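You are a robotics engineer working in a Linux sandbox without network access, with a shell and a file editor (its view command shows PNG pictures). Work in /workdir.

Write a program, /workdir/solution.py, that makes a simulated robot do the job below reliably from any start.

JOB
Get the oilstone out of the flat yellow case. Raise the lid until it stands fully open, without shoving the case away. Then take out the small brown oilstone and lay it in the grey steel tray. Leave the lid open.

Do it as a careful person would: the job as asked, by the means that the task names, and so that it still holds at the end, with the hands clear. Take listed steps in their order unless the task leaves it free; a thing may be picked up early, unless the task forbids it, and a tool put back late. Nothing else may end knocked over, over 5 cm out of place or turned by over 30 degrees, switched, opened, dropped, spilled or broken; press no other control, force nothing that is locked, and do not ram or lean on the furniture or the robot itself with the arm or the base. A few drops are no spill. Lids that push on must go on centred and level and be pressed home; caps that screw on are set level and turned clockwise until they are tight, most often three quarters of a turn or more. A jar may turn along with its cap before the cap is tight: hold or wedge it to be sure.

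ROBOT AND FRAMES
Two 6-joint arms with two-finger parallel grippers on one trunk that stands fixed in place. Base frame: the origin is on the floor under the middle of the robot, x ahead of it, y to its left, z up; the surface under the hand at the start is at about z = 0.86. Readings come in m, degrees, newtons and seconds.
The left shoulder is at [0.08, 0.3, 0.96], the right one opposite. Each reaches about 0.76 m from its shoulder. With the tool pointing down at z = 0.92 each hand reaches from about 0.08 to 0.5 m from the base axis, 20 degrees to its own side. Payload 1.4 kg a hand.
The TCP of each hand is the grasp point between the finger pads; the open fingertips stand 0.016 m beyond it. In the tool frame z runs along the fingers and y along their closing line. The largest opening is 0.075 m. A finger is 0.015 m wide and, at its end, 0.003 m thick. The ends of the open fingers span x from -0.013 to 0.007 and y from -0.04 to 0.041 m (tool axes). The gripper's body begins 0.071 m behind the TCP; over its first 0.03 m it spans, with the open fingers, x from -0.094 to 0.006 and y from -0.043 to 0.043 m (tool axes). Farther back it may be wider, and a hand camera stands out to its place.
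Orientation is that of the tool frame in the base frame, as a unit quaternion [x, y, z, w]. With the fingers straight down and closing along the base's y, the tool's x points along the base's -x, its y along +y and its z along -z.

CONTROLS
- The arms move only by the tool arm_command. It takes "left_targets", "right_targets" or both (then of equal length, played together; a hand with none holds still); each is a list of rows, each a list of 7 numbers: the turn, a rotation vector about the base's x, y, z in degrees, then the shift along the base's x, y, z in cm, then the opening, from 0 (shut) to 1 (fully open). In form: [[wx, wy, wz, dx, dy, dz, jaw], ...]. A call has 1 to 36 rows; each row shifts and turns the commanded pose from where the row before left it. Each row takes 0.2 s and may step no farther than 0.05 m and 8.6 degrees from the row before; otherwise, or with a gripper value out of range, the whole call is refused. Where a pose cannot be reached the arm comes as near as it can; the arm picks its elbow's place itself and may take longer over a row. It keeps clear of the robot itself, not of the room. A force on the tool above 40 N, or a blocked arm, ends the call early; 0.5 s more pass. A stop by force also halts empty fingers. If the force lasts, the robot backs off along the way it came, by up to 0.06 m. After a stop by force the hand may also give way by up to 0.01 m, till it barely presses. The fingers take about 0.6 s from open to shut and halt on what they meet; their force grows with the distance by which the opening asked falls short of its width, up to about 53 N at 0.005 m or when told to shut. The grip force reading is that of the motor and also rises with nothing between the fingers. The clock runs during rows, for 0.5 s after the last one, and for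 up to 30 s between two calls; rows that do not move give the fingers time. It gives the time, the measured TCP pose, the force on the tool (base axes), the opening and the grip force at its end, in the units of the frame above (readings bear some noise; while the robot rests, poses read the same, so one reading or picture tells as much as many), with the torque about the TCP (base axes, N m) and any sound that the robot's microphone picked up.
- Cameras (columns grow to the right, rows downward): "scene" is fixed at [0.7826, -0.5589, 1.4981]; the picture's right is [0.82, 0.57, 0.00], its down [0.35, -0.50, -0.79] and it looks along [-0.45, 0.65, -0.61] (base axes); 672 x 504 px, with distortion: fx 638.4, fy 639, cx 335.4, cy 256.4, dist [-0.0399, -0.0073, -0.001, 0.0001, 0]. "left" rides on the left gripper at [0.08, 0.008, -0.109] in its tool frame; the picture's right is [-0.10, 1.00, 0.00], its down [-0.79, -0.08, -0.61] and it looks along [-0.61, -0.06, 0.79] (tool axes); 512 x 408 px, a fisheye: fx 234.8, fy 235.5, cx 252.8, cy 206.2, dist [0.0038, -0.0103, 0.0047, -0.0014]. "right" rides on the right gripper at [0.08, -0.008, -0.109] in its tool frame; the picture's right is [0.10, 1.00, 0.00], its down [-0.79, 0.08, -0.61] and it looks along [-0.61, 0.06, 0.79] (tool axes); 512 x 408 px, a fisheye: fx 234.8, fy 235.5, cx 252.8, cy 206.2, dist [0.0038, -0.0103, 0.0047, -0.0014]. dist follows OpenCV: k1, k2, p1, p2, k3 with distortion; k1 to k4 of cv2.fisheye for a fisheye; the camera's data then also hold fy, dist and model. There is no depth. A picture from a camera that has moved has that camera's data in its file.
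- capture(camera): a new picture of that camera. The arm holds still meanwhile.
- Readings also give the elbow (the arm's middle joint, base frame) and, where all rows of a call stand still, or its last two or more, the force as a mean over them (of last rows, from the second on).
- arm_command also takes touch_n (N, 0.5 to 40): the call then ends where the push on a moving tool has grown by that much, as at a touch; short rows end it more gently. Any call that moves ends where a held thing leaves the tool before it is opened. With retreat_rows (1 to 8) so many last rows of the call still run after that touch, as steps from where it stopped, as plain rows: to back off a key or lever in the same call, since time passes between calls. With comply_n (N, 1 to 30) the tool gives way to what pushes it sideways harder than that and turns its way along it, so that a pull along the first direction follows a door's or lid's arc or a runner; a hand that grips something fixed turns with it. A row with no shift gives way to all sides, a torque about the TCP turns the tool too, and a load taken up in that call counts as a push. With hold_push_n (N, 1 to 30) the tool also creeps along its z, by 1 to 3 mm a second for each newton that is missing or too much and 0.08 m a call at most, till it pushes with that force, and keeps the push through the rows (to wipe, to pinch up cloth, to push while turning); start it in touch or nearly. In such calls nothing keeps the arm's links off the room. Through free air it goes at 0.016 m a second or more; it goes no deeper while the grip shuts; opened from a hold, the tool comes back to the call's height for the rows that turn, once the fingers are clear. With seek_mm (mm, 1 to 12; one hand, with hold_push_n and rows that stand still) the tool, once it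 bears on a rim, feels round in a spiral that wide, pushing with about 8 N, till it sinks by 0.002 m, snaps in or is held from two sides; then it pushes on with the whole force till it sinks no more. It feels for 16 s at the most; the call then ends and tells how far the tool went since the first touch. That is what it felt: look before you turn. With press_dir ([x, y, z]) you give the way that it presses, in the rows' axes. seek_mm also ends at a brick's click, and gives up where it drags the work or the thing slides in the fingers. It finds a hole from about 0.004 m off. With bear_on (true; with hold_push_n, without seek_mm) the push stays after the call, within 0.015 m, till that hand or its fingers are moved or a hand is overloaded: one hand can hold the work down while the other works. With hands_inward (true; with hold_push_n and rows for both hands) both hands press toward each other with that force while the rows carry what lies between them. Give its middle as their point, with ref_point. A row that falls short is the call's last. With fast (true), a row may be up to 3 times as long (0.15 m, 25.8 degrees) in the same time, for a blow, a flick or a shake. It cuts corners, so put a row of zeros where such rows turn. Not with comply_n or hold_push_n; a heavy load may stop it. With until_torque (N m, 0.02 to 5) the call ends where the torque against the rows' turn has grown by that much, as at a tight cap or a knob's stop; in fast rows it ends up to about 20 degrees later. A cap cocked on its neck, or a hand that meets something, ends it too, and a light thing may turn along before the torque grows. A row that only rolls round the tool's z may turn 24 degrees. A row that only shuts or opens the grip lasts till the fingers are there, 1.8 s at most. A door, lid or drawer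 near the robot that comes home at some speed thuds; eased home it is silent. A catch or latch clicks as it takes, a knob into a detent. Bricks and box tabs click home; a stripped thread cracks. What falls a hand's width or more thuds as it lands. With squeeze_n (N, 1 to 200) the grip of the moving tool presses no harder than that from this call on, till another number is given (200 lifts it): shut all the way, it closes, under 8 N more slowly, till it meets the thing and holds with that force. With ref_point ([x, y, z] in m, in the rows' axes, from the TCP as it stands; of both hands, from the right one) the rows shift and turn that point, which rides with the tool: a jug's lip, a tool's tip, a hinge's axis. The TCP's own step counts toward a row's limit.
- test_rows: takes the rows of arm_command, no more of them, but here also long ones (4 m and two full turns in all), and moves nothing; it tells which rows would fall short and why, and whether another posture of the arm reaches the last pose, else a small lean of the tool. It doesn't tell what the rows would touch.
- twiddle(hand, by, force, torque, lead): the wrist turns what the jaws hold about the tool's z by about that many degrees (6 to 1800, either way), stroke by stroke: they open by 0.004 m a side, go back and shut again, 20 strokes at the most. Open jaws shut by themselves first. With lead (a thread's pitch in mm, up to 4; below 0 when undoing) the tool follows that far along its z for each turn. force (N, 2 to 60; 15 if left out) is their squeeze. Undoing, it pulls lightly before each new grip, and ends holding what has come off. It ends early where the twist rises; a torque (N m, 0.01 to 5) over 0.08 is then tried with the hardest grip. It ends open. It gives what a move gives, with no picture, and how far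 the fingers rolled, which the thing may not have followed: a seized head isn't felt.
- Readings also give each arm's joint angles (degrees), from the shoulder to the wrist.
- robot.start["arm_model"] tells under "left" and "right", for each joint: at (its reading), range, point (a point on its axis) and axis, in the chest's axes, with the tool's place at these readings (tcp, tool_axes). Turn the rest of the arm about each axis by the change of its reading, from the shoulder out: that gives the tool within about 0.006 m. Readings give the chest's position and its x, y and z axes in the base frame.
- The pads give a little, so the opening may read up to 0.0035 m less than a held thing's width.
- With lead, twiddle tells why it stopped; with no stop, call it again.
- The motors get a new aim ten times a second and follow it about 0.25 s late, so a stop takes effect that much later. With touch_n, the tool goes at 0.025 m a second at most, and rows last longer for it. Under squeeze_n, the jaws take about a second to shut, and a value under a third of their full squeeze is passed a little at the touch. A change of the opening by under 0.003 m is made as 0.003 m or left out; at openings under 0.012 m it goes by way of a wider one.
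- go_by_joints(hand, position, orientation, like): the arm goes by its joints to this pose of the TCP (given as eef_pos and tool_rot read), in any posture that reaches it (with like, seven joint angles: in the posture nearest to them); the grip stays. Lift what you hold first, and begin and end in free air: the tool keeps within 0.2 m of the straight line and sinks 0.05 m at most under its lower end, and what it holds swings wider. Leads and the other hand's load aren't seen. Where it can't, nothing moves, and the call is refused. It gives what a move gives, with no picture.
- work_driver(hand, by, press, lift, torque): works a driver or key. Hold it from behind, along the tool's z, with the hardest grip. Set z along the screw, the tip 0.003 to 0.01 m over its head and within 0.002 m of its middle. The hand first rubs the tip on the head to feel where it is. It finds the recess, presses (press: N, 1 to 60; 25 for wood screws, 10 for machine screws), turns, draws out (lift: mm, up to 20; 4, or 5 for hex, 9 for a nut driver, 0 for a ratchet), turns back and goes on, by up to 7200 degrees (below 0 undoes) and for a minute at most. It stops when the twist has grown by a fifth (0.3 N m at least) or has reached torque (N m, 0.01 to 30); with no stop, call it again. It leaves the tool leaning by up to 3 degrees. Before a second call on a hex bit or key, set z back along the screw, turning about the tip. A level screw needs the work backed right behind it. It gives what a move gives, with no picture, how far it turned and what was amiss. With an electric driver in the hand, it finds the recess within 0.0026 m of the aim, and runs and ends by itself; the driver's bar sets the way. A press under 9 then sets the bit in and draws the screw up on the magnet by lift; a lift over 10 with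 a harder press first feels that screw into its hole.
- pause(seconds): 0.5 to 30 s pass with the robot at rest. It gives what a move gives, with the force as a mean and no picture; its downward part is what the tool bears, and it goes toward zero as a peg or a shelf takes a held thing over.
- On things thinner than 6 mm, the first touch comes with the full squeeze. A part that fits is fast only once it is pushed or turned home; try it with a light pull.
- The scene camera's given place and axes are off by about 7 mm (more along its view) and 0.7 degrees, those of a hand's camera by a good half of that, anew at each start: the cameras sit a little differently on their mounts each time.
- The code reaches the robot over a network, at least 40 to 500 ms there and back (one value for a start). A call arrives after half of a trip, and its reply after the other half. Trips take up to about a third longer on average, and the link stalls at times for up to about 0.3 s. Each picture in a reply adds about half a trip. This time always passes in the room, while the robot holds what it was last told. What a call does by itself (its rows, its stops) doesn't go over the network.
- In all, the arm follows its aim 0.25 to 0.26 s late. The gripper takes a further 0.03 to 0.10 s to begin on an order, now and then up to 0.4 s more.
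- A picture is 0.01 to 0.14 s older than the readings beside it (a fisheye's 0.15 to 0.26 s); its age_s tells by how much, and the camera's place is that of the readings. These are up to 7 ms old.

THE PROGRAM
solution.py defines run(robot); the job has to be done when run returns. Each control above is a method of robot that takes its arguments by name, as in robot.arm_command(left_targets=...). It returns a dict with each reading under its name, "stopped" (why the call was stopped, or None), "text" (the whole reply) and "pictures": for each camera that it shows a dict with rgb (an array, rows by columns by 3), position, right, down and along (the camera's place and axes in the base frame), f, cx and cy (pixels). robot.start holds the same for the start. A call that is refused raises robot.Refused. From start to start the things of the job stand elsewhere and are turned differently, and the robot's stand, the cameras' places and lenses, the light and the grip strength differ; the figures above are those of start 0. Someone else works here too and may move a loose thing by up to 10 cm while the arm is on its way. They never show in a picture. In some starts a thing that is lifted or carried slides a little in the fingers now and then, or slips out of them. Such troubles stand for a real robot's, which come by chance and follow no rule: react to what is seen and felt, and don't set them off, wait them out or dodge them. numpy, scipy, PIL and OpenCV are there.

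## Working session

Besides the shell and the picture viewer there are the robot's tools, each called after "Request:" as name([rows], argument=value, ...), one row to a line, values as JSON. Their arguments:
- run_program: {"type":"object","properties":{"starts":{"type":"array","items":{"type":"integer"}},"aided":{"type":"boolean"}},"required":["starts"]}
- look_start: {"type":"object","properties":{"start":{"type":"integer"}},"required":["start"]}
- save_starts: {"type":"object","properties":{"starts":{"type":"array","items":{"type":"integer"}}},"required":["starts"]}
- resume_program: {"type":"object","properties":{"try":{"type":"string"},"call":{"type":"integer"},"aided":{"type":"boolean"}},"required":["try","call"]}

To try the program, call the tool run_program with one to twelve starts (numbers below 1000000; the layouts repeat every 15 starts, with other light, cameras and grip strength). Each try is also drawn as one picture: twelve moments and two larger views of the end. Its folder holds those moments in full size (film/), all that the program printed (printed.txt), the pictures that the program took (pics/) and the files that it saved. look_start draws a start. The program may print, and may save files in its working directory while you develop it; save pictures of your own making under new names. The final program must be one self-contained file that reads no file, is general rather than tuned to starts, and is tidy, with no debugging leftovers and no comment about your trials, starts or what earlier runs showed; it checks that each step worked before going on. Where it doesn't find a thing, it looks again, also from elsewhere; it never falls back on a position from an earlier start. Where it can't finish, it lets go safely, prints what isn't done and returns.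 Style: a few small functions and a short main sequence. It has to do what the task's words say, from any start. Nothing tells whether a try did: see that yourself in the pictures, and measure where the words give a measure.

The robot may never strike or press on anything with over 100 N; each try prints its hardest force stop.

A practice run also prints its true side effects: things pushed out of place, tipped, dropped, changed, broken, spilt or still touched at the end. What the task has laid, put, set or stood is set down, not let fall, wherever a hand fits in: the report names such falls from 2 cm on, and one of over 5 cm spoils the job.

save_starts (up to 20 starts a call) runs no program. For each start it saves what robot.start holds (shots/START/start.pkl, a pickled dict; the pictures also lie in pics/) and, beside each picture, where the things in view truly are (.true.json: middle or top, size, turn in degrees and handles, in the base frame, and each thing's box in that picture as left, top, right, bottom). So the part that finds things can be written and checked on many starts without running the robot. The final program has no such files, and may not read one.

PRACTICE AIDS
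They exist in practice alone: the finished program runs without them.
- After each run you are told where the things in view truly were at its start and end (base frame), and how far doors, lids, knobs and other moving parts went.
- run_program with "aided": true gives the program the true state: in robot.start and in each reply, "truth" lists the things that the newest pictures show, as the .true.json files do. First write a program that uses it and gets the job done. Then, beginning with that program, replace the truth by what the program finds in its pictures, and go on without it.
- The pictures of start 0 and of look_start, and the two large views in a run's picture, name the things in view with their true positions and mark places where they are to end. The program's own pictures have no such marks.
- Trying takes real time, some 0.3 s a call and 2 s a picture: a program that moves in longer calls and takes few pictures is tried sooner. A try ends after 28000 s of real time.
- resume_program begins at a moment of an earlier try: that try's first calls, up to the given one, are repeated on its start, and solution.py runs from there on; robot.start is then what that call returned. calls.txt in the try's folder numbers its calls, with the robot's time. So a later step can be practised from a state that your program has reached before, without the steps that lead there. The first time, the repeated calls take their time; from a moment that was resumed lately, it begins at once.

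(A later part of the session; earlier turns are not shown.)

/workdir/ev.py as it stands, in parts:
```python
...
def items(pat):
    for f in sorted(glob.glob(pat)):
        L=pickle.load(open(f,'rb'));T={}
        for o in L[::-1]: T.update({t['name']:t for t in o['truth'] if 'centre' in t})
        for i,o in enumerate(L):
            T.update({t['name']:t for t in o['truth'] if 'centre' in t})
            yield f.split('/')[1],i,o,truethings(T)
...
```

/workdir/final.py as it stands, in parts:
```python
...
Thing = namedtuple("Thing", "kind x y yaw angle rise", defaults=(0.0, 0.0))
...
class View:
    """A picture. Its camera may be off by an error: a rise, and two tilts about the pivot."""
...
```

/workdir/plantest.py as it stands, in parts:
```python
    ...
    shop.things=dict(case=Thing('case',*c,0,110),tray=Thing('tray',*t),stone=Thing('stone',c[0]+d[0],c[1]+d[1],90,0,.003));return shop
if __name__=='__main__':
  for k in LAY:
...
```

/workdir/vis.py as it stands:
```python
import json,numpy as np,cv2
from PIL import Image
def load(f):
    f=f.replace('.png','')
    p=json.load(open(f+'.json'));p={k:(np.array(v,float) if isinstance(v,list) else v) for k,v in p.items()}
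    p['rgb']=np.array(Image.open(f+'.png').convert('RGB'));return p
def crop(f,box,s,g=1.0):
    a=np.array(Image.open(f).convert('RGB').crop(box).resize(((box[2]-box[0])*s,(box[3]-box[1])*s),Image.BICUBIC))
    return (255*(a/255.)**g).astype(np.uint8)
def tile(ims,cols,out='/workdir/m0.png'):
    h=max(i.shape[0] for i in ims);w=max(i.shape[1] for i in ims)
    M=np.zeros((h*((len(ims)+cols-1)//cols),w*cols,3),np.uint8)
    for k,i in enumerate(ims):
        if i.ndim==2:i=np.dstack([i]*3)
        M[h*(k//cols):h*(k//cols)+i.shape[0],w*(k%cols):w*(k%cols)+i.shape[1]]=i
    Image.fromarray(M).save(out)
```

Request:
run_program(starts=[0,5], aided=true)

```text
start 0: the program ran to its end; ended at 211 s after 121 calls; force stops 0; side effects: oilstone was dropped, not set down; oilstone was let fall 5 cm into its place; picture: runs/006_start0/film.png
truly, at the start (base frame, m): electrode case lid middle [0.519, -0.15, 0.904], turned to -0.0 degrees (shut 0.0, open 110.0); oilstone middle [0.52, -0.15, 0.875], turned -90.0 degrees; arbor tray top [0.526, 0.172, 0.864], turned -171.0 degrees; arbor tray middle [0.526, 0.172, 0.88], turned -171.0 degrees; yellow electrode case middle [0.52, -0.15, 0.878], turned -90.0 degrees; left bench drawer middle [0.58, 0.28, 0.71], slid to 0.0 (shut 0.0, open 0.36); middle bench drawer middle [0.58, -0.2, 0.71], slid to 0.0 (shut 0.0, open 0.36); bright burr middle [0.71, 0.341, 0.866], slid to -0.0 (shut 0.0, open 0.003); nylon blank middle [0.71, -0.38, 0.882], turned -90.0 degrees; nylon pip middle [0.71, -0.38, 0.904], slid to -0.0 (shut 0.0, open 0.005); steel flat middle [0.71, 0.42, 0.866], turned -90.0 degrees; aluminium blank middle [0.695, -0.46, 0.882], turned -90.0 degrees; dull burr middle [0.77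, 0.341, 0.866], slid to 0.0 (shut 0.0, open 0.003); knurled nut middle [0.75, -0.15, 0.898], turned -90.0 degrees; brass blank middle [0.69, -0.55, 0.882], turned -90.0 degrees; brass pip middle [0.69, -0.55, 0.904], slid to 0.0 (shut 0.0, open 0.005)
truly, at the end (base frame, m): electrode case lid middle [0.617, -0.16, 0.954], turned to 110.0 degrees (shut 0.0, open 110.0); oilstone middle [0.479, -0.033, 0.872], turned -171.0 degrees; arbor tray top [0.526, 0.172, 0.864], turned -171.0 degrees; arbor tray middle [0.526, 0.172, 0.88], turned -171.0 degrees; yellow electrode case middle [0.527, -0.162, 0.878], turned -89.0 degrees
truly, parts that move: electrode case lid turns from 0 (shut) to 110 (open) degrees: -0 at the start, -0 to 110 on the way, 110 at the end; left bench drawer slides from 0 (shut) to 360 (open) mm: 0 at the start, 0 to 0 on the way, 0 at the end; middle bench drawer slides from 0 (shut) to 360 (open) mm: 0 at the start, 0 to 0 on the way, 0 at the end; bright burr slides from 0 (shut) to 3 (open) mm: -0 at the start, -0 to -0 on the way, -0 at the end; nylon pip slides from 0 (shut) to 5 (open) mm: -0 at the start, -0 to -0 on the way, -0 at the end; dull burr slides from 0 (shut) to 3 (open) mm: 0 at the start, 0 to 0 on the way, 0 at the end; brass pip slides from 0 (shut) to 5 (open) mm: 0 at the start, 0 to 0 on the way, 0 at the end; front bush slides from 0 (shut) to 16 (open) mm: 0 at the start, 0 to 0 on the way, 0 at the end
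Trying again: the right arm fell short: stopped in row 14 (right hand): the held thing left the tool; the commanded pose is now the measured one.
Trying again: the stone is not between the fingers.
Trying again: no hand can take the stone toward the tray.
Trying again: the fingers met something on their way down to the stone.
Trying again: the fingers met something on their way down to the stone.
Trying again: the stone is not where it was.
Trying again: the stone is not where it was.
Trying again: the fingers met something on their way down to the stone.
Not done: move_stone did not succeed.

start 5: the program ran to its end; ended at 101 s after 68 calls; force stops 0; side effects: none; picture: runs/006_start5/film.png
truly, at the start (base frame, m): electrode case lid middle [0.469, -0.15, 0.904], turned to -0.0 degrees (shut 0.0, open 110.0); oilstone middle [0.47, -0.15, 0.875], turned -90.0 degrees; arbor tray top [0.513, 0.06, 0.864], turned -16.0 degrees; yellow electrode case middle [0.47, -0.15, 0.878], turned -90.0 degrees; left bench drawer middle [0.53, 0.28, 0.71], slid to 0.0 (shut 0.0, open 0.36); middle bench drawer middle [0.53, -0.2, 0.71], slid to 0.0 (shut 0.0, open 0.36); bright burr middle [0.66, 0.341, 0.866], slid to -0.0 (shut 0.0, open 0.003); arbor tray middle [0.513, 0.06, 0.88], turned -16.0 degrees; nylon blank middle [0.66, -0.38, 0.882], turned -90.0 degrees; steel flat middle [0.66, 0.42, 0.866], turned -90.0 degrees; aluminium blank middle [0.645, -0.46, 0.882], turned -90.0 degrees; aluminium pip middle [0.645, -0.46, 0.904], slid to -0.0 (shut 0.0, open 0.005); dull burr middle [0.72, 0.341, 0.866], slid to 0.0 (shut 0.0, open 0.003); knurled nut middle [0.7, -0.15, 0.898], turned -90.0 degrees; steel flat middle [0.72, 0.42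, 0.866], turned -90.0 degrees; brass blank middle [0.64, -0.55, 0.882], turned -90.0 degrees
truly, at the end (base frame, m): electrode case lid middle [0.563, -0.15, 0.954], turned to 110.0 degrees (shut 0.0, open 110.0); oilstone middle [0.523, 0.055, 0.875], turned -180.0 degrees; arbor tray top [0.513, 0.06, 0.864], turned -16.0 degrees; yellow electrode case middle [0.473, -0.15, 0.878], turned -90.0 degrees; arbor tray middle [0.513, 0.06, 0.88], turned -16.0 degrees; nylon blank middle [0.66, -0.38, 0.882], turned -90.0 degrees; bright burr middle [0.66, 0.341, 0.866], slid to -0.0 (shut 0.0, open 0.003); aluminium blank middle [0.645, -0.46, 0.882], turned -90.0 degrees; steel flat middle [0.66, 0.42, 0.866], turned -90.0 degrees; left bench drawer middle [0.53, 0.28, 0.71], slid to 0.0 (shut 0.0, open 0.36); middle bench drawer middle [0.53, -0.2, 0.71], slid to 0.0 (shut 0.0, open 0.36)
truly, parts that move: electrode case lid turns from 0 (shut) to 110 (open) degrees: -0 at the start, -0 to 110 on the way, 110 at the end; left bench drawer slides from 0 (shut) to 360 (open) mm: 0 at the start, 0 to 0 on the way, 0 at the end; middle bench drawer slides from 0 (shut) to 360 (open) mm: 0 at the start, 0 to 0 on the way, 0 at the end; bright burr slides from 0 (shut) to 3 (open) mm: -0 at the start, -0 to -0 on the way, -0 at the end; aluminium pip slides from 0 (shut) to 5 (open) mm: -0 at the start, -0 to -0 on the way, -0 at the end; dull burr slides from 0 (shut) to 3 (open) mm: 0 at the start, 0 to 0 on the way, 0 at the end; brass pip slides from 0 (shut) to 5 (open) mm: 0 at the start, 0 to 0 on the way, 0 at the end; front bush slides from 0 (shut) to 16 (open) mm: 0 at the start, 0 to 0 on the way, 0 at the end
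Done: the lid stands open and the oilstone lies in the tray.
```

```bash
cd /workdir && grep -n '' runs/006_start0/log.txt | sed -n '1,135p' | sed 's/ r0.000//g; s/ r-0.000//g; s/ open 0.07[0-9]*//' | cut -c1-190 | awk 'NR<20 || NR>30' | head -95
```

```text
1:[1]    l 7 pose [0.397 0.299 0.094] [ 1.  0. -0.] lag [-2. -0. -6.] slack 12.2 case(0.520 -0.150 0 a-0) stone(0.520 -0.150 -90 a0 r0.004)
2:[2]    l 7 pose [0.299 0.3   0.22 ] [-33.  -8. -12.] lag [-1. -0. -0.] slack 21.0 case(0.520 -0.150 0 a-0) stone(0.520 -0.150 -90 a0 r0.004)
3:[3]    r 7 pose [ 0.396 -0.299  0.093] [ 1. -0.  1.] lag [-2.  0. -7.] slack 12.1 case(0.520 -0.150 0 a-0) stone(0.520 -0.150 -90 a0 r0.004)
4:[4]    r 7 pose [ 0.301 -0.301  0.221] [-34.   8.  12.] lag [ 1. -1.  1.] slack 21.0 case(0.520 -0.150 0 a-0) stone(0.520 -0.150 -90 a0 r0.004)
5:[7] see#0 wide tray(0.523 0.186 10 a0) true tray(0.526 0.172 -171 a0) err [-2.6  0.5  0.1] [0.76, 0.37, 0.29]
6:[7] see#1 wide tray(0.536 0.152 8 a0) true tray(0.526 0.172 -171 a0) err [-0.8 -1.9  3.9] [0.63, 0.31, 0.21]
7:[7] see#2 wide tray(0.528 0.185 10 a0) true tray(0.526 0.172 -171 a0) err [-6.1  1.1  2.1] [0.81, 0.27, 0.24]
8:[8]    l 9 pose [0.479 0.197 0.142] [-26.  -0.  -0.] lag [-0. -0.  2.] slack 29.4 case(0.520 -0.150 0 a-0) stone(0.520 -0.150 -90 a0 r0.004)
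9:[9] see#3  tray(0.528 0.160 7 a0) true tray(0.526 0.172 -171 a0) err [0.5 0.6 4.2] [0.79, 0.79, 0.22]
10:[10]    l 9 pose [0.302 0.299 0.22 ] [-34.  -8. -12.] lag [ 2. -1.  0.] slack 25.2 case(0.520 -0.150 0 a-0) stone(0.520 -0.150 -90 a0 r0.004)
11:[13] see#4 wide case(0.522 -0.146 1 a0) true case(0.520 -0.150 0 a-0) err [-1.1  0.   0.1] [0.86, 0.52, 0.39, 0.35, 0.31]
12:[13] see#5 wide case(0.509 -0.160 -3 a0) true case(0.520 -0.150 0 a-0) err [-1.1 -0.4  4.8] [0.74, 0.74, 0.74, 0.47, 0.45]
13:[13] see#6 wide case(0.523 -0.148 1 a0) true case(0.520 -0.150 0 a-0) err [-7.   0.5  2.6] [0.72, 0.72, 0.54, 0.48, 0.47]
14:[14]    r 10 pose [ 0.473 -0.162  0.142] [-26.   0.   0.] lag [-1. -1.  2.] slack 29.0 case(0.520 -0.150 0 a-0) stone(0.520 -0.150 -90 a0 r0.004)
15:[15] see#7  case(0.525 -0.148 2 a0) true case(0.520 -0.150 0 a-0) err [-10.1  -1.    1.7] [0.66, 0.66, 0.39, 0.28, 0.23]
16:[15] >> raise_lid
17:[16]    r 16 pose [ 0.436 -0.15   0.132] [-60. -18.  80.] lag [ 0.  1. -3.] slack 47.8 case(0.520 -0.150 0 a-0) stone(0.520 -0.150 -90 a0 r0.004)
18:[17] see#8  case(0.513 -0.143 1 a0) true case(0.520 -0.150 0 a-0) err [-15.2  -0.5   2.2] [0.69, 0.69, 0.69, 0.41, 0.33]
19:[18]    r 3 pose [ 0.42  -0.144  0.063] [-60. -19.  79.] lag [-3.  0. -2.] slack 49.8 case(0.520 -0.150 0 a-0) stone(0.520 -0.150 -90 a0 r0.004)
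31:[30]    r 4 pose [ 0.493 -0.144  0.17 ] [-60. -17.  80.] lag [-4. -0. -3.] slack 45.7 case(0.520 -0.150 0 a46) stone(0.520 -0.150 -90 a0 r0.004)
32:[31]    r 5 pose [ 0.518 -0.145  0.18 ] [-61. -17.  80.] lag [-3. -1.  4.] slack 44.5 case(0.520 -0.150 0 a58) stone(0.520 -0.150 -90 a0 r0.004)
33:[32]    r 4 pose [ 0.541 -0.143  0.176] [-61. -16.  81.] lag [-3. -0. -1.] slack 43.6 case(0.520 -0.150 0 a68) stone(0.520 -0.150 -90 a0 r0.004)
34:[33]    r 4 pose [ 0.556 -0.144  0.186] [-61. -16.  81.] lag [-4. -0.  0.] slack 42.9 case(0.520 -0.150 0 a77) stone(0.520 -0.150 -90 a0 r0.004)
35:[34]    r 4 pose [ 0.576 -0.144  0.189] [-61. -15.  81.] lag [-3. -0.  2.] slack 42.2 case(0.520 -0.150 0 a87) stone(0.520 -0.150 -90 a0 r0.004)
36:[35]    r 4 pose [ 0.595 -0.144  0.187] [-62. -15.  82.] lag [-3.  0.  2.] slack 41.5 case(0.520 -0.150 0 a96) stone(0.520 -0.150 -90 a0 r0.004)
37:[36]    r 4 pose [ 0.614 -0.144  0.183] [-62. -14.  82.] lag [-3.  0.  3.] slack 41.0 case(0.520 -0.150 0 a110) stone(0.520 -0.150 -90 a0 r0.004)
38:[37]    r 6 pose [ 0.59  -0.146  0.174] [-60. -14.  82.] lag [ 3. -1. -7.] slack 41.8 case(0.520 -0.150 0 a110) stone(0.520 -0.150 -90 a0 r0.004)
39:[38]    r 16 pose [ 0.467 -0.161  0.142] [-25.  -0.   1.] lag [-1. -1.  2.] slack 30.7 case(0.520 -0.150 0 a110) stone(0.520 -0.150 -90 a0 r0.004)
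40:[39] see#10  case(0.525 -0.153 2 a107) true case(0.520 -0.150 0 a110) err [-3.3 -2.5  3.1] [0.79, 0.79, 0.79, 0.7, 0.67]
41:[40]    r 1 pose [ 0.476 -0.169  0.144] [-26.  -0.   0.] lag [-1. -1.  4.] slack 34.3 case(0.520 -0.150 0 a110) stone(0.520 -0.150 -90 a0 r0.004)
42:[41] see#11  case(0.524 -0.152 2 a108) true case(0.520 -0.150 0 a110) err [-2.2 -2.1  3.7] [0.79, 0.79, 0.79, 0.73, 0.69]
43:[41] see#12  stone(0.533 -0.147 -88 a0) true stone(0.520 -0.150 -90 a0 r0.004) err [ 3.9 -1.9  3.2] [0.58, 0.25, 0.06]
44:[41] >> choose_grip
45:[41] >> pick_up right 30
46:[42]    r 14 pose [ 0.532 -0.156  0.091] [-9. 29. 72.] lag [-1. -1.  3.] slack 11.2 open 0.0480 case(0.520 -0.150 0 a110) stone(0.520 -0.150 -90 a0 r0.004)
47:[43] see#13  case(0.524 -0.145 0 a119) true case(0.520 -0.150 0 a110) err [-6.3  0.5  3.8] [0.65, 0.65, 0.64, 0.6, 0.59]
48:[43] see#14  stone(0.524 -0.139 -89 a0) true stone(0.520 -0.150 -90 a0 r0.004) err [-4.9 -0.8  2.6] [0.7, 0.7, 0.48, 0.47]
49:[44]    r 5 pose [ 0.525 -0.149  0.05 ] [-9. 29. 71.] lag [ 0. -2. -4.] slack 18.5 open 0.0480 case(0.520 -0.150 0 a110) stone(0.520 -0.150 -90 a0 r0.004)
50:[45]    r 2 pose [ 0.523 -0.148  0.051] [-8. 29. 71.] lag [ -2.  -2. -10.] slack 17.2 open 0.0480 case(0.520 -0.150 0 a110) stone(0.520 -0.150 -90 a0 r0.004)
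51:[46]    r 1 pose [ 0.525 -0.147  0.063] [-9. 29. 71.] lag [-0. -2. -3.] slack 15.5 open 0.0480 case(0.520 -0.150 0 a110) stone(0.520 -0.150 -90 a0 r0.004)
52:[47]    r 1 pose [ 0.526 -0.146  0.061] [-9. 29. 71.] lag [ 1. -1. -2.] slack 16.7 open 0.0480 case(0.520 -0.150 0 a110) stone(0.520 -0.150 -90 a0 r0.004)
53:[48]    r 8 pose [ 0.523 -0.147  0.02 ] [-9. 29. 71.] lag [-0. -0.  0.] slack 26.6 open 0.0480 case(0.520 -0.150 0 a110) stone(0.520 -0.150 -90 a0 r0.004)
54:[49]    r 1 pose [ 0.523 -0.147  0.02 ] [-9. 29. 71.] lag [-1. -0.  2.] slack 26.7 open 0.0480 case(0.520 -0.150 0 a110) stone(0.520 -0.150 -90 a0 r0.004)
55:[50]    r 1 pose [ 0.523 -0.147  0.02 ] [-9. 29. 71.] lag [-2. -0.  3.] slack 26.9 open 0.0480 case(0.520 -0.150 0 a110) stone(0.520 -0.150 -90 a0 r0.004)
56:[51]    r 1 pose [ 0.524 -0.147  0.02 ] [-9. 29. 71.] lag [-3. -0.  5.] slack 27.0 open 0.0480 case(0.520 -0.150 0 a110) stone(0.520 -0.150 -90 a0 r0.004)
57:[52]    r 2 pose [ 0.524 -0.147  0.02 ] [-9. 29. 71.] lag [-2. -0.  5.] slack 27.0 open 0.0246 case(0.520 -0.150 0 a110) stone(0.522 -0.150 -90 a0 r0.004)
58:[53]    r 8 pose [ 0.525 -0.147  0.1  ] [-9. 29. 71.] lag [-1. -1. -0.] slack 5.6 open 0.0242 case(0.520 -0.150 0 a110) stone(0.522 -0.150 -90 a1 r0.063)
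59:[53] >> set_down right 30
60:[54]    EXTRA {'stopped in row 14 (right hand)': 'the held thing left the tool; the commanded pose is now the measured one'} stopped in row 14 (right hand): the held thing left the tool; 
61:[54]    r 19 pose [ 0.52  -0.043  0.091] [-20.  -2.   2.] lag [0. 0. 0.] slack 2.8 open 0.0000 case(0.520 -0.150 0 a110) stone(0.479 -0.033 -171 a90)
62:[54] !! Setback set_down the right arm fell short: stopped in row 14 (right hand): the held thing left the tool; the commanded pose is now the measured one
63:[55]    r 15 pose [ 0.302 -0.3    0.222] [-35.   8.  12.] lag [2. 0. 2.] slack 22.5 open 0.0000 case(0.520 -0.150 0 a110) stone(0.479 -0.033 -171 a90)
64:[56]    l 14 pose [0.482 0.034 0.144] [-26.  -0.  -0.] lag [ 0. -0.  4.] slack 18.8 case(0.520 -0.150 0 a110) stone(0.479 -0.033 -171 a90)
65:[57] see#15  case(0.513 -0.169 -2 a113) true case(0.520 -0.150 0 a110) err [-7.5  1.9  4.1] [0.79, 0.79, 0.79, 0.79, 0.79]
66:[57] see#16  tray(0.528 0.157 8 a0) true tray(0.526 0.172 -171 a0) err [-4.9  2.4  3.7] [0.78, 0.76]
67:[57] see#17  stone(0.475 -0.052 8 a0) true stone(0.479 -0.033 -171 a90) err [-4.4  2.3  3.7] [0.75, 0.42, 0.28, 0.0]
68:[57] >> choose_grip
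69:[57] !! Setback choose_grip no hand can take the stone toward the tray
70:[58]    l 14 pose [0.302 0.299 0.221] [-34.  -8. -13.] lag [ 2. -1.  1.] slack 23.6 case(0.520 -0.150 0 a110) stone(0.479 -0.033 -171 a90)
71:[59]    r 11 pose [ 0.431 -0.078  0.141] [-25.   0.   0.] lag [-2. -0.  1.] slack 32.4 open 0.0000 case(0.520 -0.150 0 a110) stone(0.479 -0.033 -171 a90)
72:[60] see#18  case(0.528 -0.144 2 a107) true case(0.520 -0.150 0 a110) err [-6.5 -0.9  1.9] [0.84, 0.84, 0.84, 0.77, 0.67]
73:[60] see#19  tray(0.527 0.188 11 a0) true tray(0.526 0.172 -171 a0) err [-6.8 -0.4  2. ] [0.82, 0.82, 0.45, 0.39]
74:[60] see#20  stone(0.484 -0.024 9 a0) true stone(0.479 -0.033 -171 a90) err [-7.  -0.4  2.1] [0.5, 0.44, 0.32, 0.32]
75:[60] >> choose_grip
76:[61]    r 11 pose [ 0.301 -0.299  0.218] [-34.   8.  12.] lag [ 1.  1. -2.] slack 21.6 open 0.0000 case(0.520 -0.150 0 a110) stone(0.479 -0.033 -171 a90)
77:[61] >> pick_up left 12
78:[62]    l 16 pose [ 0.477 -0.025  0.093] [-16.   3.  47.] lag [ 1. -1.  5.] slack 2.9 open 0.0480 case(0.520 -0.150 0 a110) stone(0.479 -0.033 -171 a90)
79:[63] see#21  case(0.540 -0.174 -2 a0) true case(0.520 -0.150 0 a110) err [10.   3.6  3. ] [0.8, 0.78, 0.78, 0.77, 0.77]
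80:[63] see#22  tray(0.547 0.159 7 a0) true tray(0.526 0.172 -171 a0) err [2.1 1.8 3.8] [0.81, 0.81]
81:[63] see#23  stone(0.494 -0.053 8 a0) true stone(0.479 -0.033 -171 a90) err [2.4 1.9 3.8] [0.58, 0.28, 0.0]
82:[64]    l 2 pose [ 0.487 -0.052  0.091] [-20.   2.  48.] lag [1. 1. 3.] slack 2.5 open 0.0480 case(0.520 -0.150 0 a110) stone(0.479 -0.033 -171 a90)
83:[65] see#24  case(0.540 -0.172 -3 a0) true case(0.520 -0.150 0 a110) err [8.9 4.5 2.2] [0.76, 0.76, 0.76, 0.49, 0.44]
84:[65] see#25  tray(0.548 0.161 7 a0) true tray(0.526 0.172 -171 a0) err [0.2 2.1 4.3] [0.84, 0.83, 0.41]
85:[65] see#26  stone(0.493 -0.051 8 a0) true stone(0.479 -0.033 -171 a90) err [0.7 2.2 4.3] [0.48, 0.47]
86:[66]    l 6 pose [ 0.485 -0.055  0.061] [-17.   3.  48.] lag [ 1. -1.  6.] slack 2.7 open 0.0480 case(0.520 -0.150 0 a110) stone(0.479 -0.033 -171 a90)
87:[67]    l 1 pose [ 0.487 -0.054  0.062] [-17.   3.  48.] lag [ 2. -3.  9.] slack 1.5 open 0.0480 case(0.520 -0.150 0 a110) stone(0.479 -0.033 -171 a90)
88:[68]    l 1 pose [ 0.487 -0.055  0.06 ] [-17.   3.  48.] lag [ 3. -6. 10.] slack 3.2 open 0.0480 case(0.520 -0.150 0 a110) stone(0.479 -0.033 -171 a90)
89:[69]    l 1 pose [ 0.487 -0.055  0.06 ] [-17.   3.  48.] lag [ 4. -8. 12.] slack 2.4 open 0.0484 case(0.520 -0.150 0 a110) stone(0.479 -0.033 -171 a90)
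90:[70]    l 7 pose [ 0.479 -0.054  0.056] [-18.   3.  49.] lag [ -3. -10.  50.] slack 11.6 open 0.0480 case(0.520 -0.150 0 a110) stone(0.479 -0.033 -171 a90)
91:[70] !! Setback pick_up the fingers met something on their way down to the stone
92:[71]    l 8 pose [ 0.479 -0.045  0.092] [-18.   3.  48.] lag [-2. -1. -8.] slack 3.4 open 0.0480 case(0.520 -0.150 0 a110) stone(0.479 -0.033 -171 a90)
93:[72]    l 17 pose [0.302 0.301 0.222] [-34.  -8. -13.] lag [2. 1. 2.] slack 25.3 open 0.0480 case(0.520 -0.150 0 a110) stone(0.479 -0.033 -171 a90)
94:[73]    r 12 pose [ 0.449 -0.077  0.141] [-25.   0.   0.] lag [-1. -1.  1.] slack 29.3 open 0.0000 case(0.520 -0.150 0 a110) stone(0.479 -0.033 -171 a90)
95:[74] see#27  case(0.543 -0.142 1 a0) true case(0.520 -0.150 0 a110) err [-4.3 -0.2 -3.5] [0.76, 0.76, 0.5, 0.45, 0.4]
96:[74] see#28  tray(0.531 0.189 13 a0) true tray(0.526 0.172 -171 a0) err [-6.5 -0.9 -0.6] [0.7, 0.7, 0.35]
97:[74] see#29  stone(0.489 -0.024 12 a0) true stone(0.479 -0.033 -171 a90) err [-6.5 -0.9 -0.5] [0.62, 0.6, 0.46, 0.29]
98:[74] >> choose_grip
99:[75]    r 12 pose [ 0.301 -0.3    0.22 ] [-34.   8.  12.] lag [ 1. -0.  0.] slack 19.1 open 0.0000 case(0.520 -0.150 0 a110) stone(0.479 -0.033 -171 a90)
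100:[75] >> pick_up left 30
101:[76]    l 16 pose [ 0.48  -0.024  0.093] [-22.  22.  45.] lag [-1.  1.  5.] slack 14.5 open 0.0480 case(0.520 -0.150 0 a110) stone(0.479 -0.033 -171 a90)
102:[77] see#30  case(0.530 -0.174 -2 a0) true case(0.520 -0.150 0 a110) err [8.7 3.9 1.1] [0.76, 0.76, 0.58, 0.44, 0.43]
103:[77] see#31  tray(0.534 0.160 7 a0) true tray(0.526 0.172 -171 a0) err [-0.4  2.   2.6] [0.8, 0.54, 0.31]
104:[77] see#32  stone(0.482 -0.053 7 a0) true stone(0.479 -0.033 -171 a90) err [-0.   2.   2.6] [0.58, 0.35, 0.03, 0.0]
105:[78]    l 2 pose [ 0.474 -0.05   0.092] [-24.  20.  45.] lag [0. 3. 4.] slack 12.9 open 0.0480 case(0.520 -0.150 0 a110) stone(0.479 -0.033 -171 a90)
106:[79] see#33  case(0.531 -0.173 -2 a0) true case(0.520 -0.150 0 a110) err [ 6.5  4.  -0. ] [0.73, 0.73, 0.72, 0.48, 0.47]
```

View /workdir/runs/006_start0/film.png

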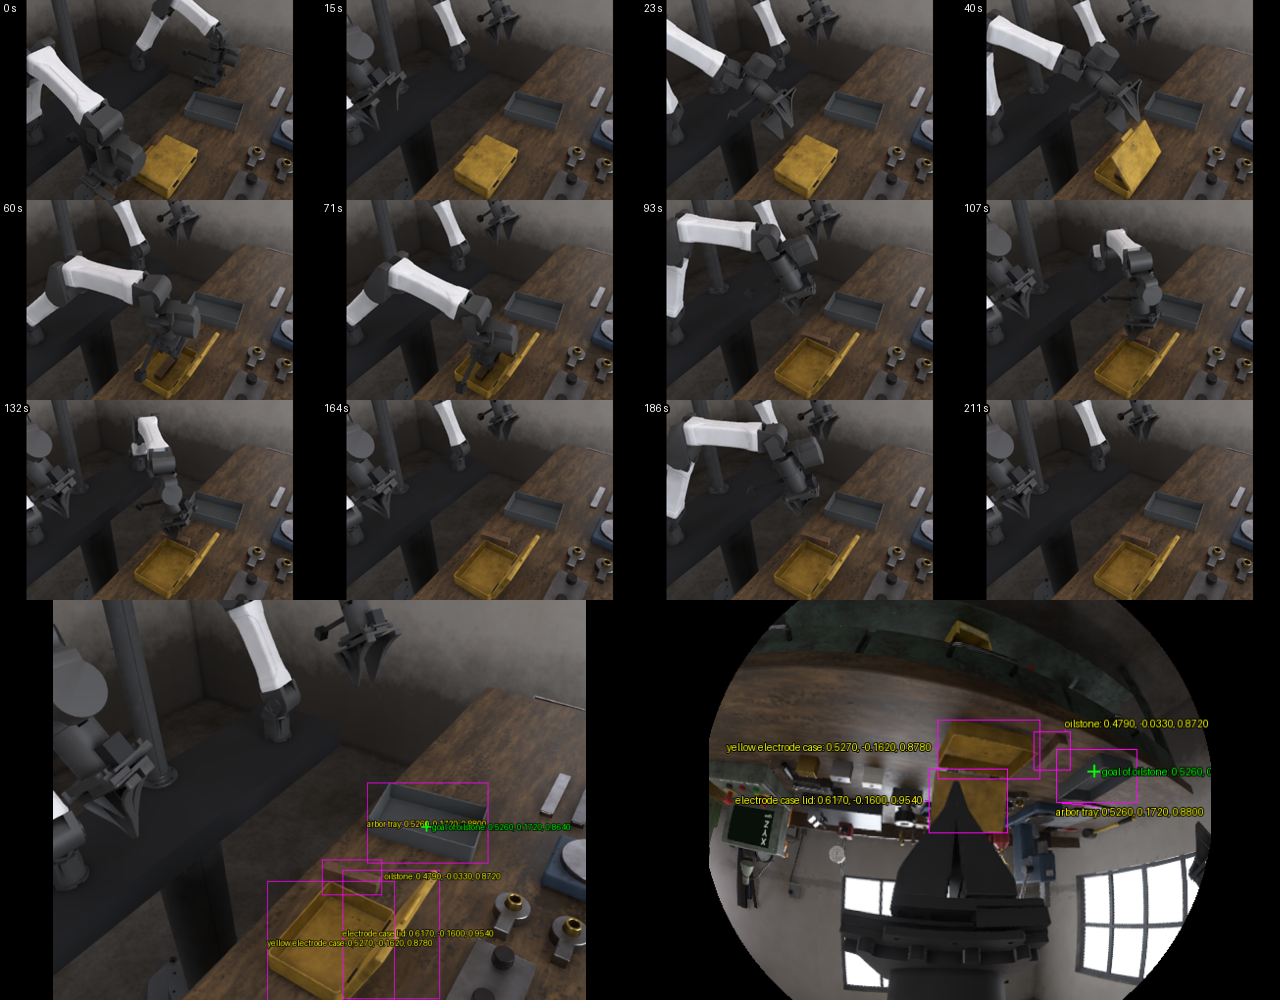

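```bash
cd /workdir && cat > lg.sh <<'E'
#!/bin/bash
# lg.sh run from to : compact log between call numbers
awk -v a=$2 -v b=$3 '{n=substr($1,2)+0} n>=a && n<=b' /workdir/runs/$1/log.txt | sed -E 's/ r-?0.000//g; s/ open 0.07[0-9]*//; s/ a-?0([ )])/\1/g; s/([ (\[-])0\./\1./g; s/  +/ /g; s/ pose//; s/ slack/ s/' | if [ -z "$4" ]; then sed -E '/see#/!s/ case\([^)]*\)//'; else sed -E '/see#/!s/ stone\([^)]*\)//'; fi | cut -c1-170
E
chmod +x lg.sh; ./lg.sh 006_start5 44 70; grep -h "oilstone\|0.024[0-9] None" runs/005_start8/printed.txt | cut -c1-170
cat > show.py <<'E'
import pickle,sys
from final import *
from vis import tile
def load(run): return pickle.load(open(f'/workdir/runs/{run}/log.pkl','rb'))
def mkview(e): return View(e['picture'],e['pivot'],e['doubt'],e['error'],e['covered'])
def things(e): return {k:Thing(*t) for k,t in e['things'].items()}
def draw(view,thing,error,label='',others={}):
    im=(255*(view.rgb/255)**.7).astype(np.uint8)
    im[np.isnan(view.maps['case'])]//=2
    if thing is not None:
        for q in outline(view,thing,error,obstacles(o for o in others.values() if o.kind!=thing.kind))[1]: cv2.circle(im,tuple(np.round(q).astype(int).tolist()),0,(0,255,255),-1)
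    cv2.putText(im,label,(2,im.shape[0]-6),0,.5,(255,255,0));return cv2.resize(im,(512,408))
if __name__=='__main__':
    ims=[]
    for a in sys.argv[1:]:
        if '_' in a: run=a;L=load(a);continue
        e=L[int(a)];q,t,err=e['result'][0] if e['result'] else (0,None,None)
        ims.append(draw(mkview(e),t and Thing(*t),err,f'{run} #{a} q{q:.2f}',things(e)))
    tile(ims,min(3,len(ims)))
E
python show.py 006_start0 14 20 24 26 29 32
```

```text
[44] r 1 [ .473 -.153 .055] [-14. 33. 65.] lag [ 1. -1. -5.] s 28.8 open .0479 stone(.470 -.150 -90 r0.004)
[45] r 1 [ .471 -.154 .057] [-14. 33. 65.] lag [-. -1. -5.] s 28.4 open .0479 stone(.470 -.150 -90 r0.004)
[46] r 7 [ .473 -.153 .029] [-15. 33. 65.] lag [ 1. -1. 6.] s 36.3 open .0479 stone(.470 -.150 -90 r0.004)
[47] r 2 [ .472 -.154 .022] [-15. 33. 65.] lag [-. -1. 8.] s 38.1 open .0479 stone(.470 -.150 -90 r0.004)
[48] r 1 [ .472 -.153 .022] [-15. 33. 65.] lag [-. -1. 12.] s 38.7 open .0479 stone(.470 -.150 -90 r0.004)
[49] r 1 [ .472 -.154 .022] [-16. 33. 64.] lag [-1. -1. 15.] s 39.3 open .0482 stone(.470 -.150 -90 r0.004)
[50] r 2 [ .469 -.154 .022] [-15. 34. 64.] lag [-4. -1. 14.] s 39.3 open .0244 stone(.470 -.149 -90 r0.004)
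[51] r 8 [ .471 -.155 .088] [-13. 34. 65.] lag [ -2. -2. -12.] s 19.8 open .0244 stone(.471 -.150 -89 a2 r0.068)
[51] >> set_down right 36
[52] r 18 [.494 .065 .094] [-31. -16. -24.] lag [-1. -3. -2.] s 5.9 open .0244 stone(.499 .064 -167 a2 r0.072)
[53] see#17 tray(.523 .056 -17) true tray(.513 .060 -16) err [-.9 -3.3 -.6] [.72, .72, .57]
[54] r 2 [.512 .055 .085] [-29. -21. -34.] lag [ -3. -1. -11.] s 2.6 open .0244 stone(.514 .055 -179 a1 r0.063)
[55] see#18 tray(.522 .053 -17) true tray(.513 .060 -16) err [ .8 -2.6 -1.1] [.67, .66, .59]
[56] r 10 [.513 .052 .035] [-28. -22. -34.] lag [-4. -2. -4.] s 8.0 open .0244 stone(.516 .051 -180 a2 r0.011)
[57] r 1 [.514 .053 .032] [-28. -22. -34.] lag [-4. -2. -2.] s 8.3 open .0244 stone(.517 .052 -180 a2 r0.008)
[58] r 1 [.514 .053 .028] [-28. -22. -34.] lag [-4. -3. -4.] s 8.6 open .0244 stone(.517 .052 -180 a2 r0.004)
[58] >> let_go right
[59] r 5 [.519 .056 .026] [-30. -22. -34.] lag [1. 1. 7.] s 10.9 open .0244 stone(.523 .055 -180 a1 r0.004)
[60] r 2 [.52 .058 .026] [-30. -22. -34.] lag [2. 2. 7.] s 10.9 open .0476 stone(.523 .055 -180 r0.004)
[61] r 7 [.516 .054 .093] [-32. -22. -34.] lag [-2. -2. -7.] s 3.5 open .0476 stone(.523 .055 -180 r0.004)
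[62] r 18 [ .301 -.302 .218] [-33. 8. 13.] lag [ 1. -3. -2.] s 20.0 open .0476 stone(.523 .055 -180 r0.004)
[63] l 12 [.479 .078 .141] [-26. -. -.] lag [1. 1. 1.] s 25.1 stone(.523 .055 -180 r0.004)
[64] see#19 tray(.509 .050 -16) true tray(.513 .060 -16) err [-14.6 2.2 2.6] [.79, .78, .4]
[64] see#20 case(.471 -.164 1 a108) true case(.473 -.150 0 a110) err [-15.2 1.9 3.5] [.83, .83, .83, .83, .82]
[64] see#21 stone(.520 .043 1) true stone(.523 .055 -180 r0.004) err [-15.4 1.9 3.6] [.78, .78]
[65] l 12 [.303 .3 .22 ] [-34. -9. -13.] lag [3. . .] s 21.3 stone(.523 .055 -180 r0.004)
[66] r 8 [ .417 -.182 .141] [-25. . .] lag [-6. -2. 1.] s 32.7 open .0476 stone(.523 .055 -180 r0.004)
[67] see#22 case(.477 -.154 -1 a106) true case(.473 -.150 0 a110) err [-1.5 -2.3 -1.5] [.79, .79, .78, .78, .73]
[68] r 8 [ .305 -.3 .22 ] [-34. 9. 13.] lag [ 5. -. .] s 19.1 open .0476 stone(.523 .055 -180 r0.004)
right cmd [ 0.5224 -0.1454  0.8702] err [-0.4 -4.5 10.1] [ 0.  -0.6 -0.2] F [0.9, -0.9, 2.5] 0.0247 None {'left_mean force': [0.1, -1.01, -0.37], 'right_mean force': [1.4
{'name': 'oilstone', 'centre': [0.525, -0.149, 0.877], 'size': [0.1, 0.025, 0.022], 'yaw': -89.0, 'tilt': 9, 'foot_top_z': [0.864, 0.89]}
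right cmd [ 0.5124 -0.1454  0.9402] err [ -4.1  -3.5 -13.1] [-0.6  1.9 -0. ] F [6.2, -0.3, -1.2] 0.0247 None {} lid 110.0 [[0.521, -0.15, 0.878], -90.0, 0]
{'name': 'oilstone', 'centre': [0.511, -0.148, 0.924], 'size': [0.1, 0.025, 0.022], 'yaw': -89.0, 'tilt': 11, 'foot_top_z': [0.91, 0.937]}
right cmd [0.48 0.   0.95] err [-4.6 -3.7 -2.9] [-0.4  0.5  0.4] F [-9.2, -8.1, -5.1] 0.0247 None {} lid 110.0 [[0.521, -0.15, 0.878], -90.0, 0]
{'name': 'oilstone', 'centre': [0.472, 0.0, 0.943], 'size': [0.1, 0.025, 0.022], 'yaw': -158.0, 'tilt': 3, 'foot_top_z': [0.931, 0.956]}
right cmd [0.5136 0.0004 0.9351] err [-7.3 -1.5 -2.9] [-0.3  0.9  0.9] F [-5.8, -4.3, -2.2] 0.0247 None {} lid 110.0 [[0.521, -0.15, 0.878], -90.0, 0]
right cmd [0.5136 0.0004 0.8851] err [-6.1 -0.8  2.6] [0.  0.6 0.7] F [0.3, 0.0, 1.2] 0.0247 None {} lid 110.0 [[0.521, -0.15, 0.878], -90.0, 0]
right cmd [0.5136 0.0004 0.8791] err [-6.  -1.9 -0.7] [-0.4  1.   0.7] F [-3.8, -3.0, -1.2] 0.0247 None {} lid 110.0 [[0.521, -0.15, 0.878], -90.0, 0]
right cmd [0.5136 0.0004 0.8731] err [-4.1 -1.   3.3] [-0.2  0.7  0.7] F [-0.5, -0.7, 0.9] 0.0247 None {} lid 110.0 [[0.521, -0.15, 0.878], -90.0, 0]
right cmd [0.5136 0.0004 0.8671] err [-3.8 -0.8  8.9] [-0.1  0.6  0.7] F [6.7, 6.0, 4.8] 0.0245 None {} lid 110.0 [[0.521, -0.15, 0.878], -90.0, 0]
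right cmd [0.5136 0.0004 0.8611] err [-4.2 -0.4 13.7] [0.2 0.2 0.8] F [3.3, 2.6, 7.0] 0.0245 None {} lid 110.0 [[0.521, -0.15, 0.878], -90.0, 0]
```

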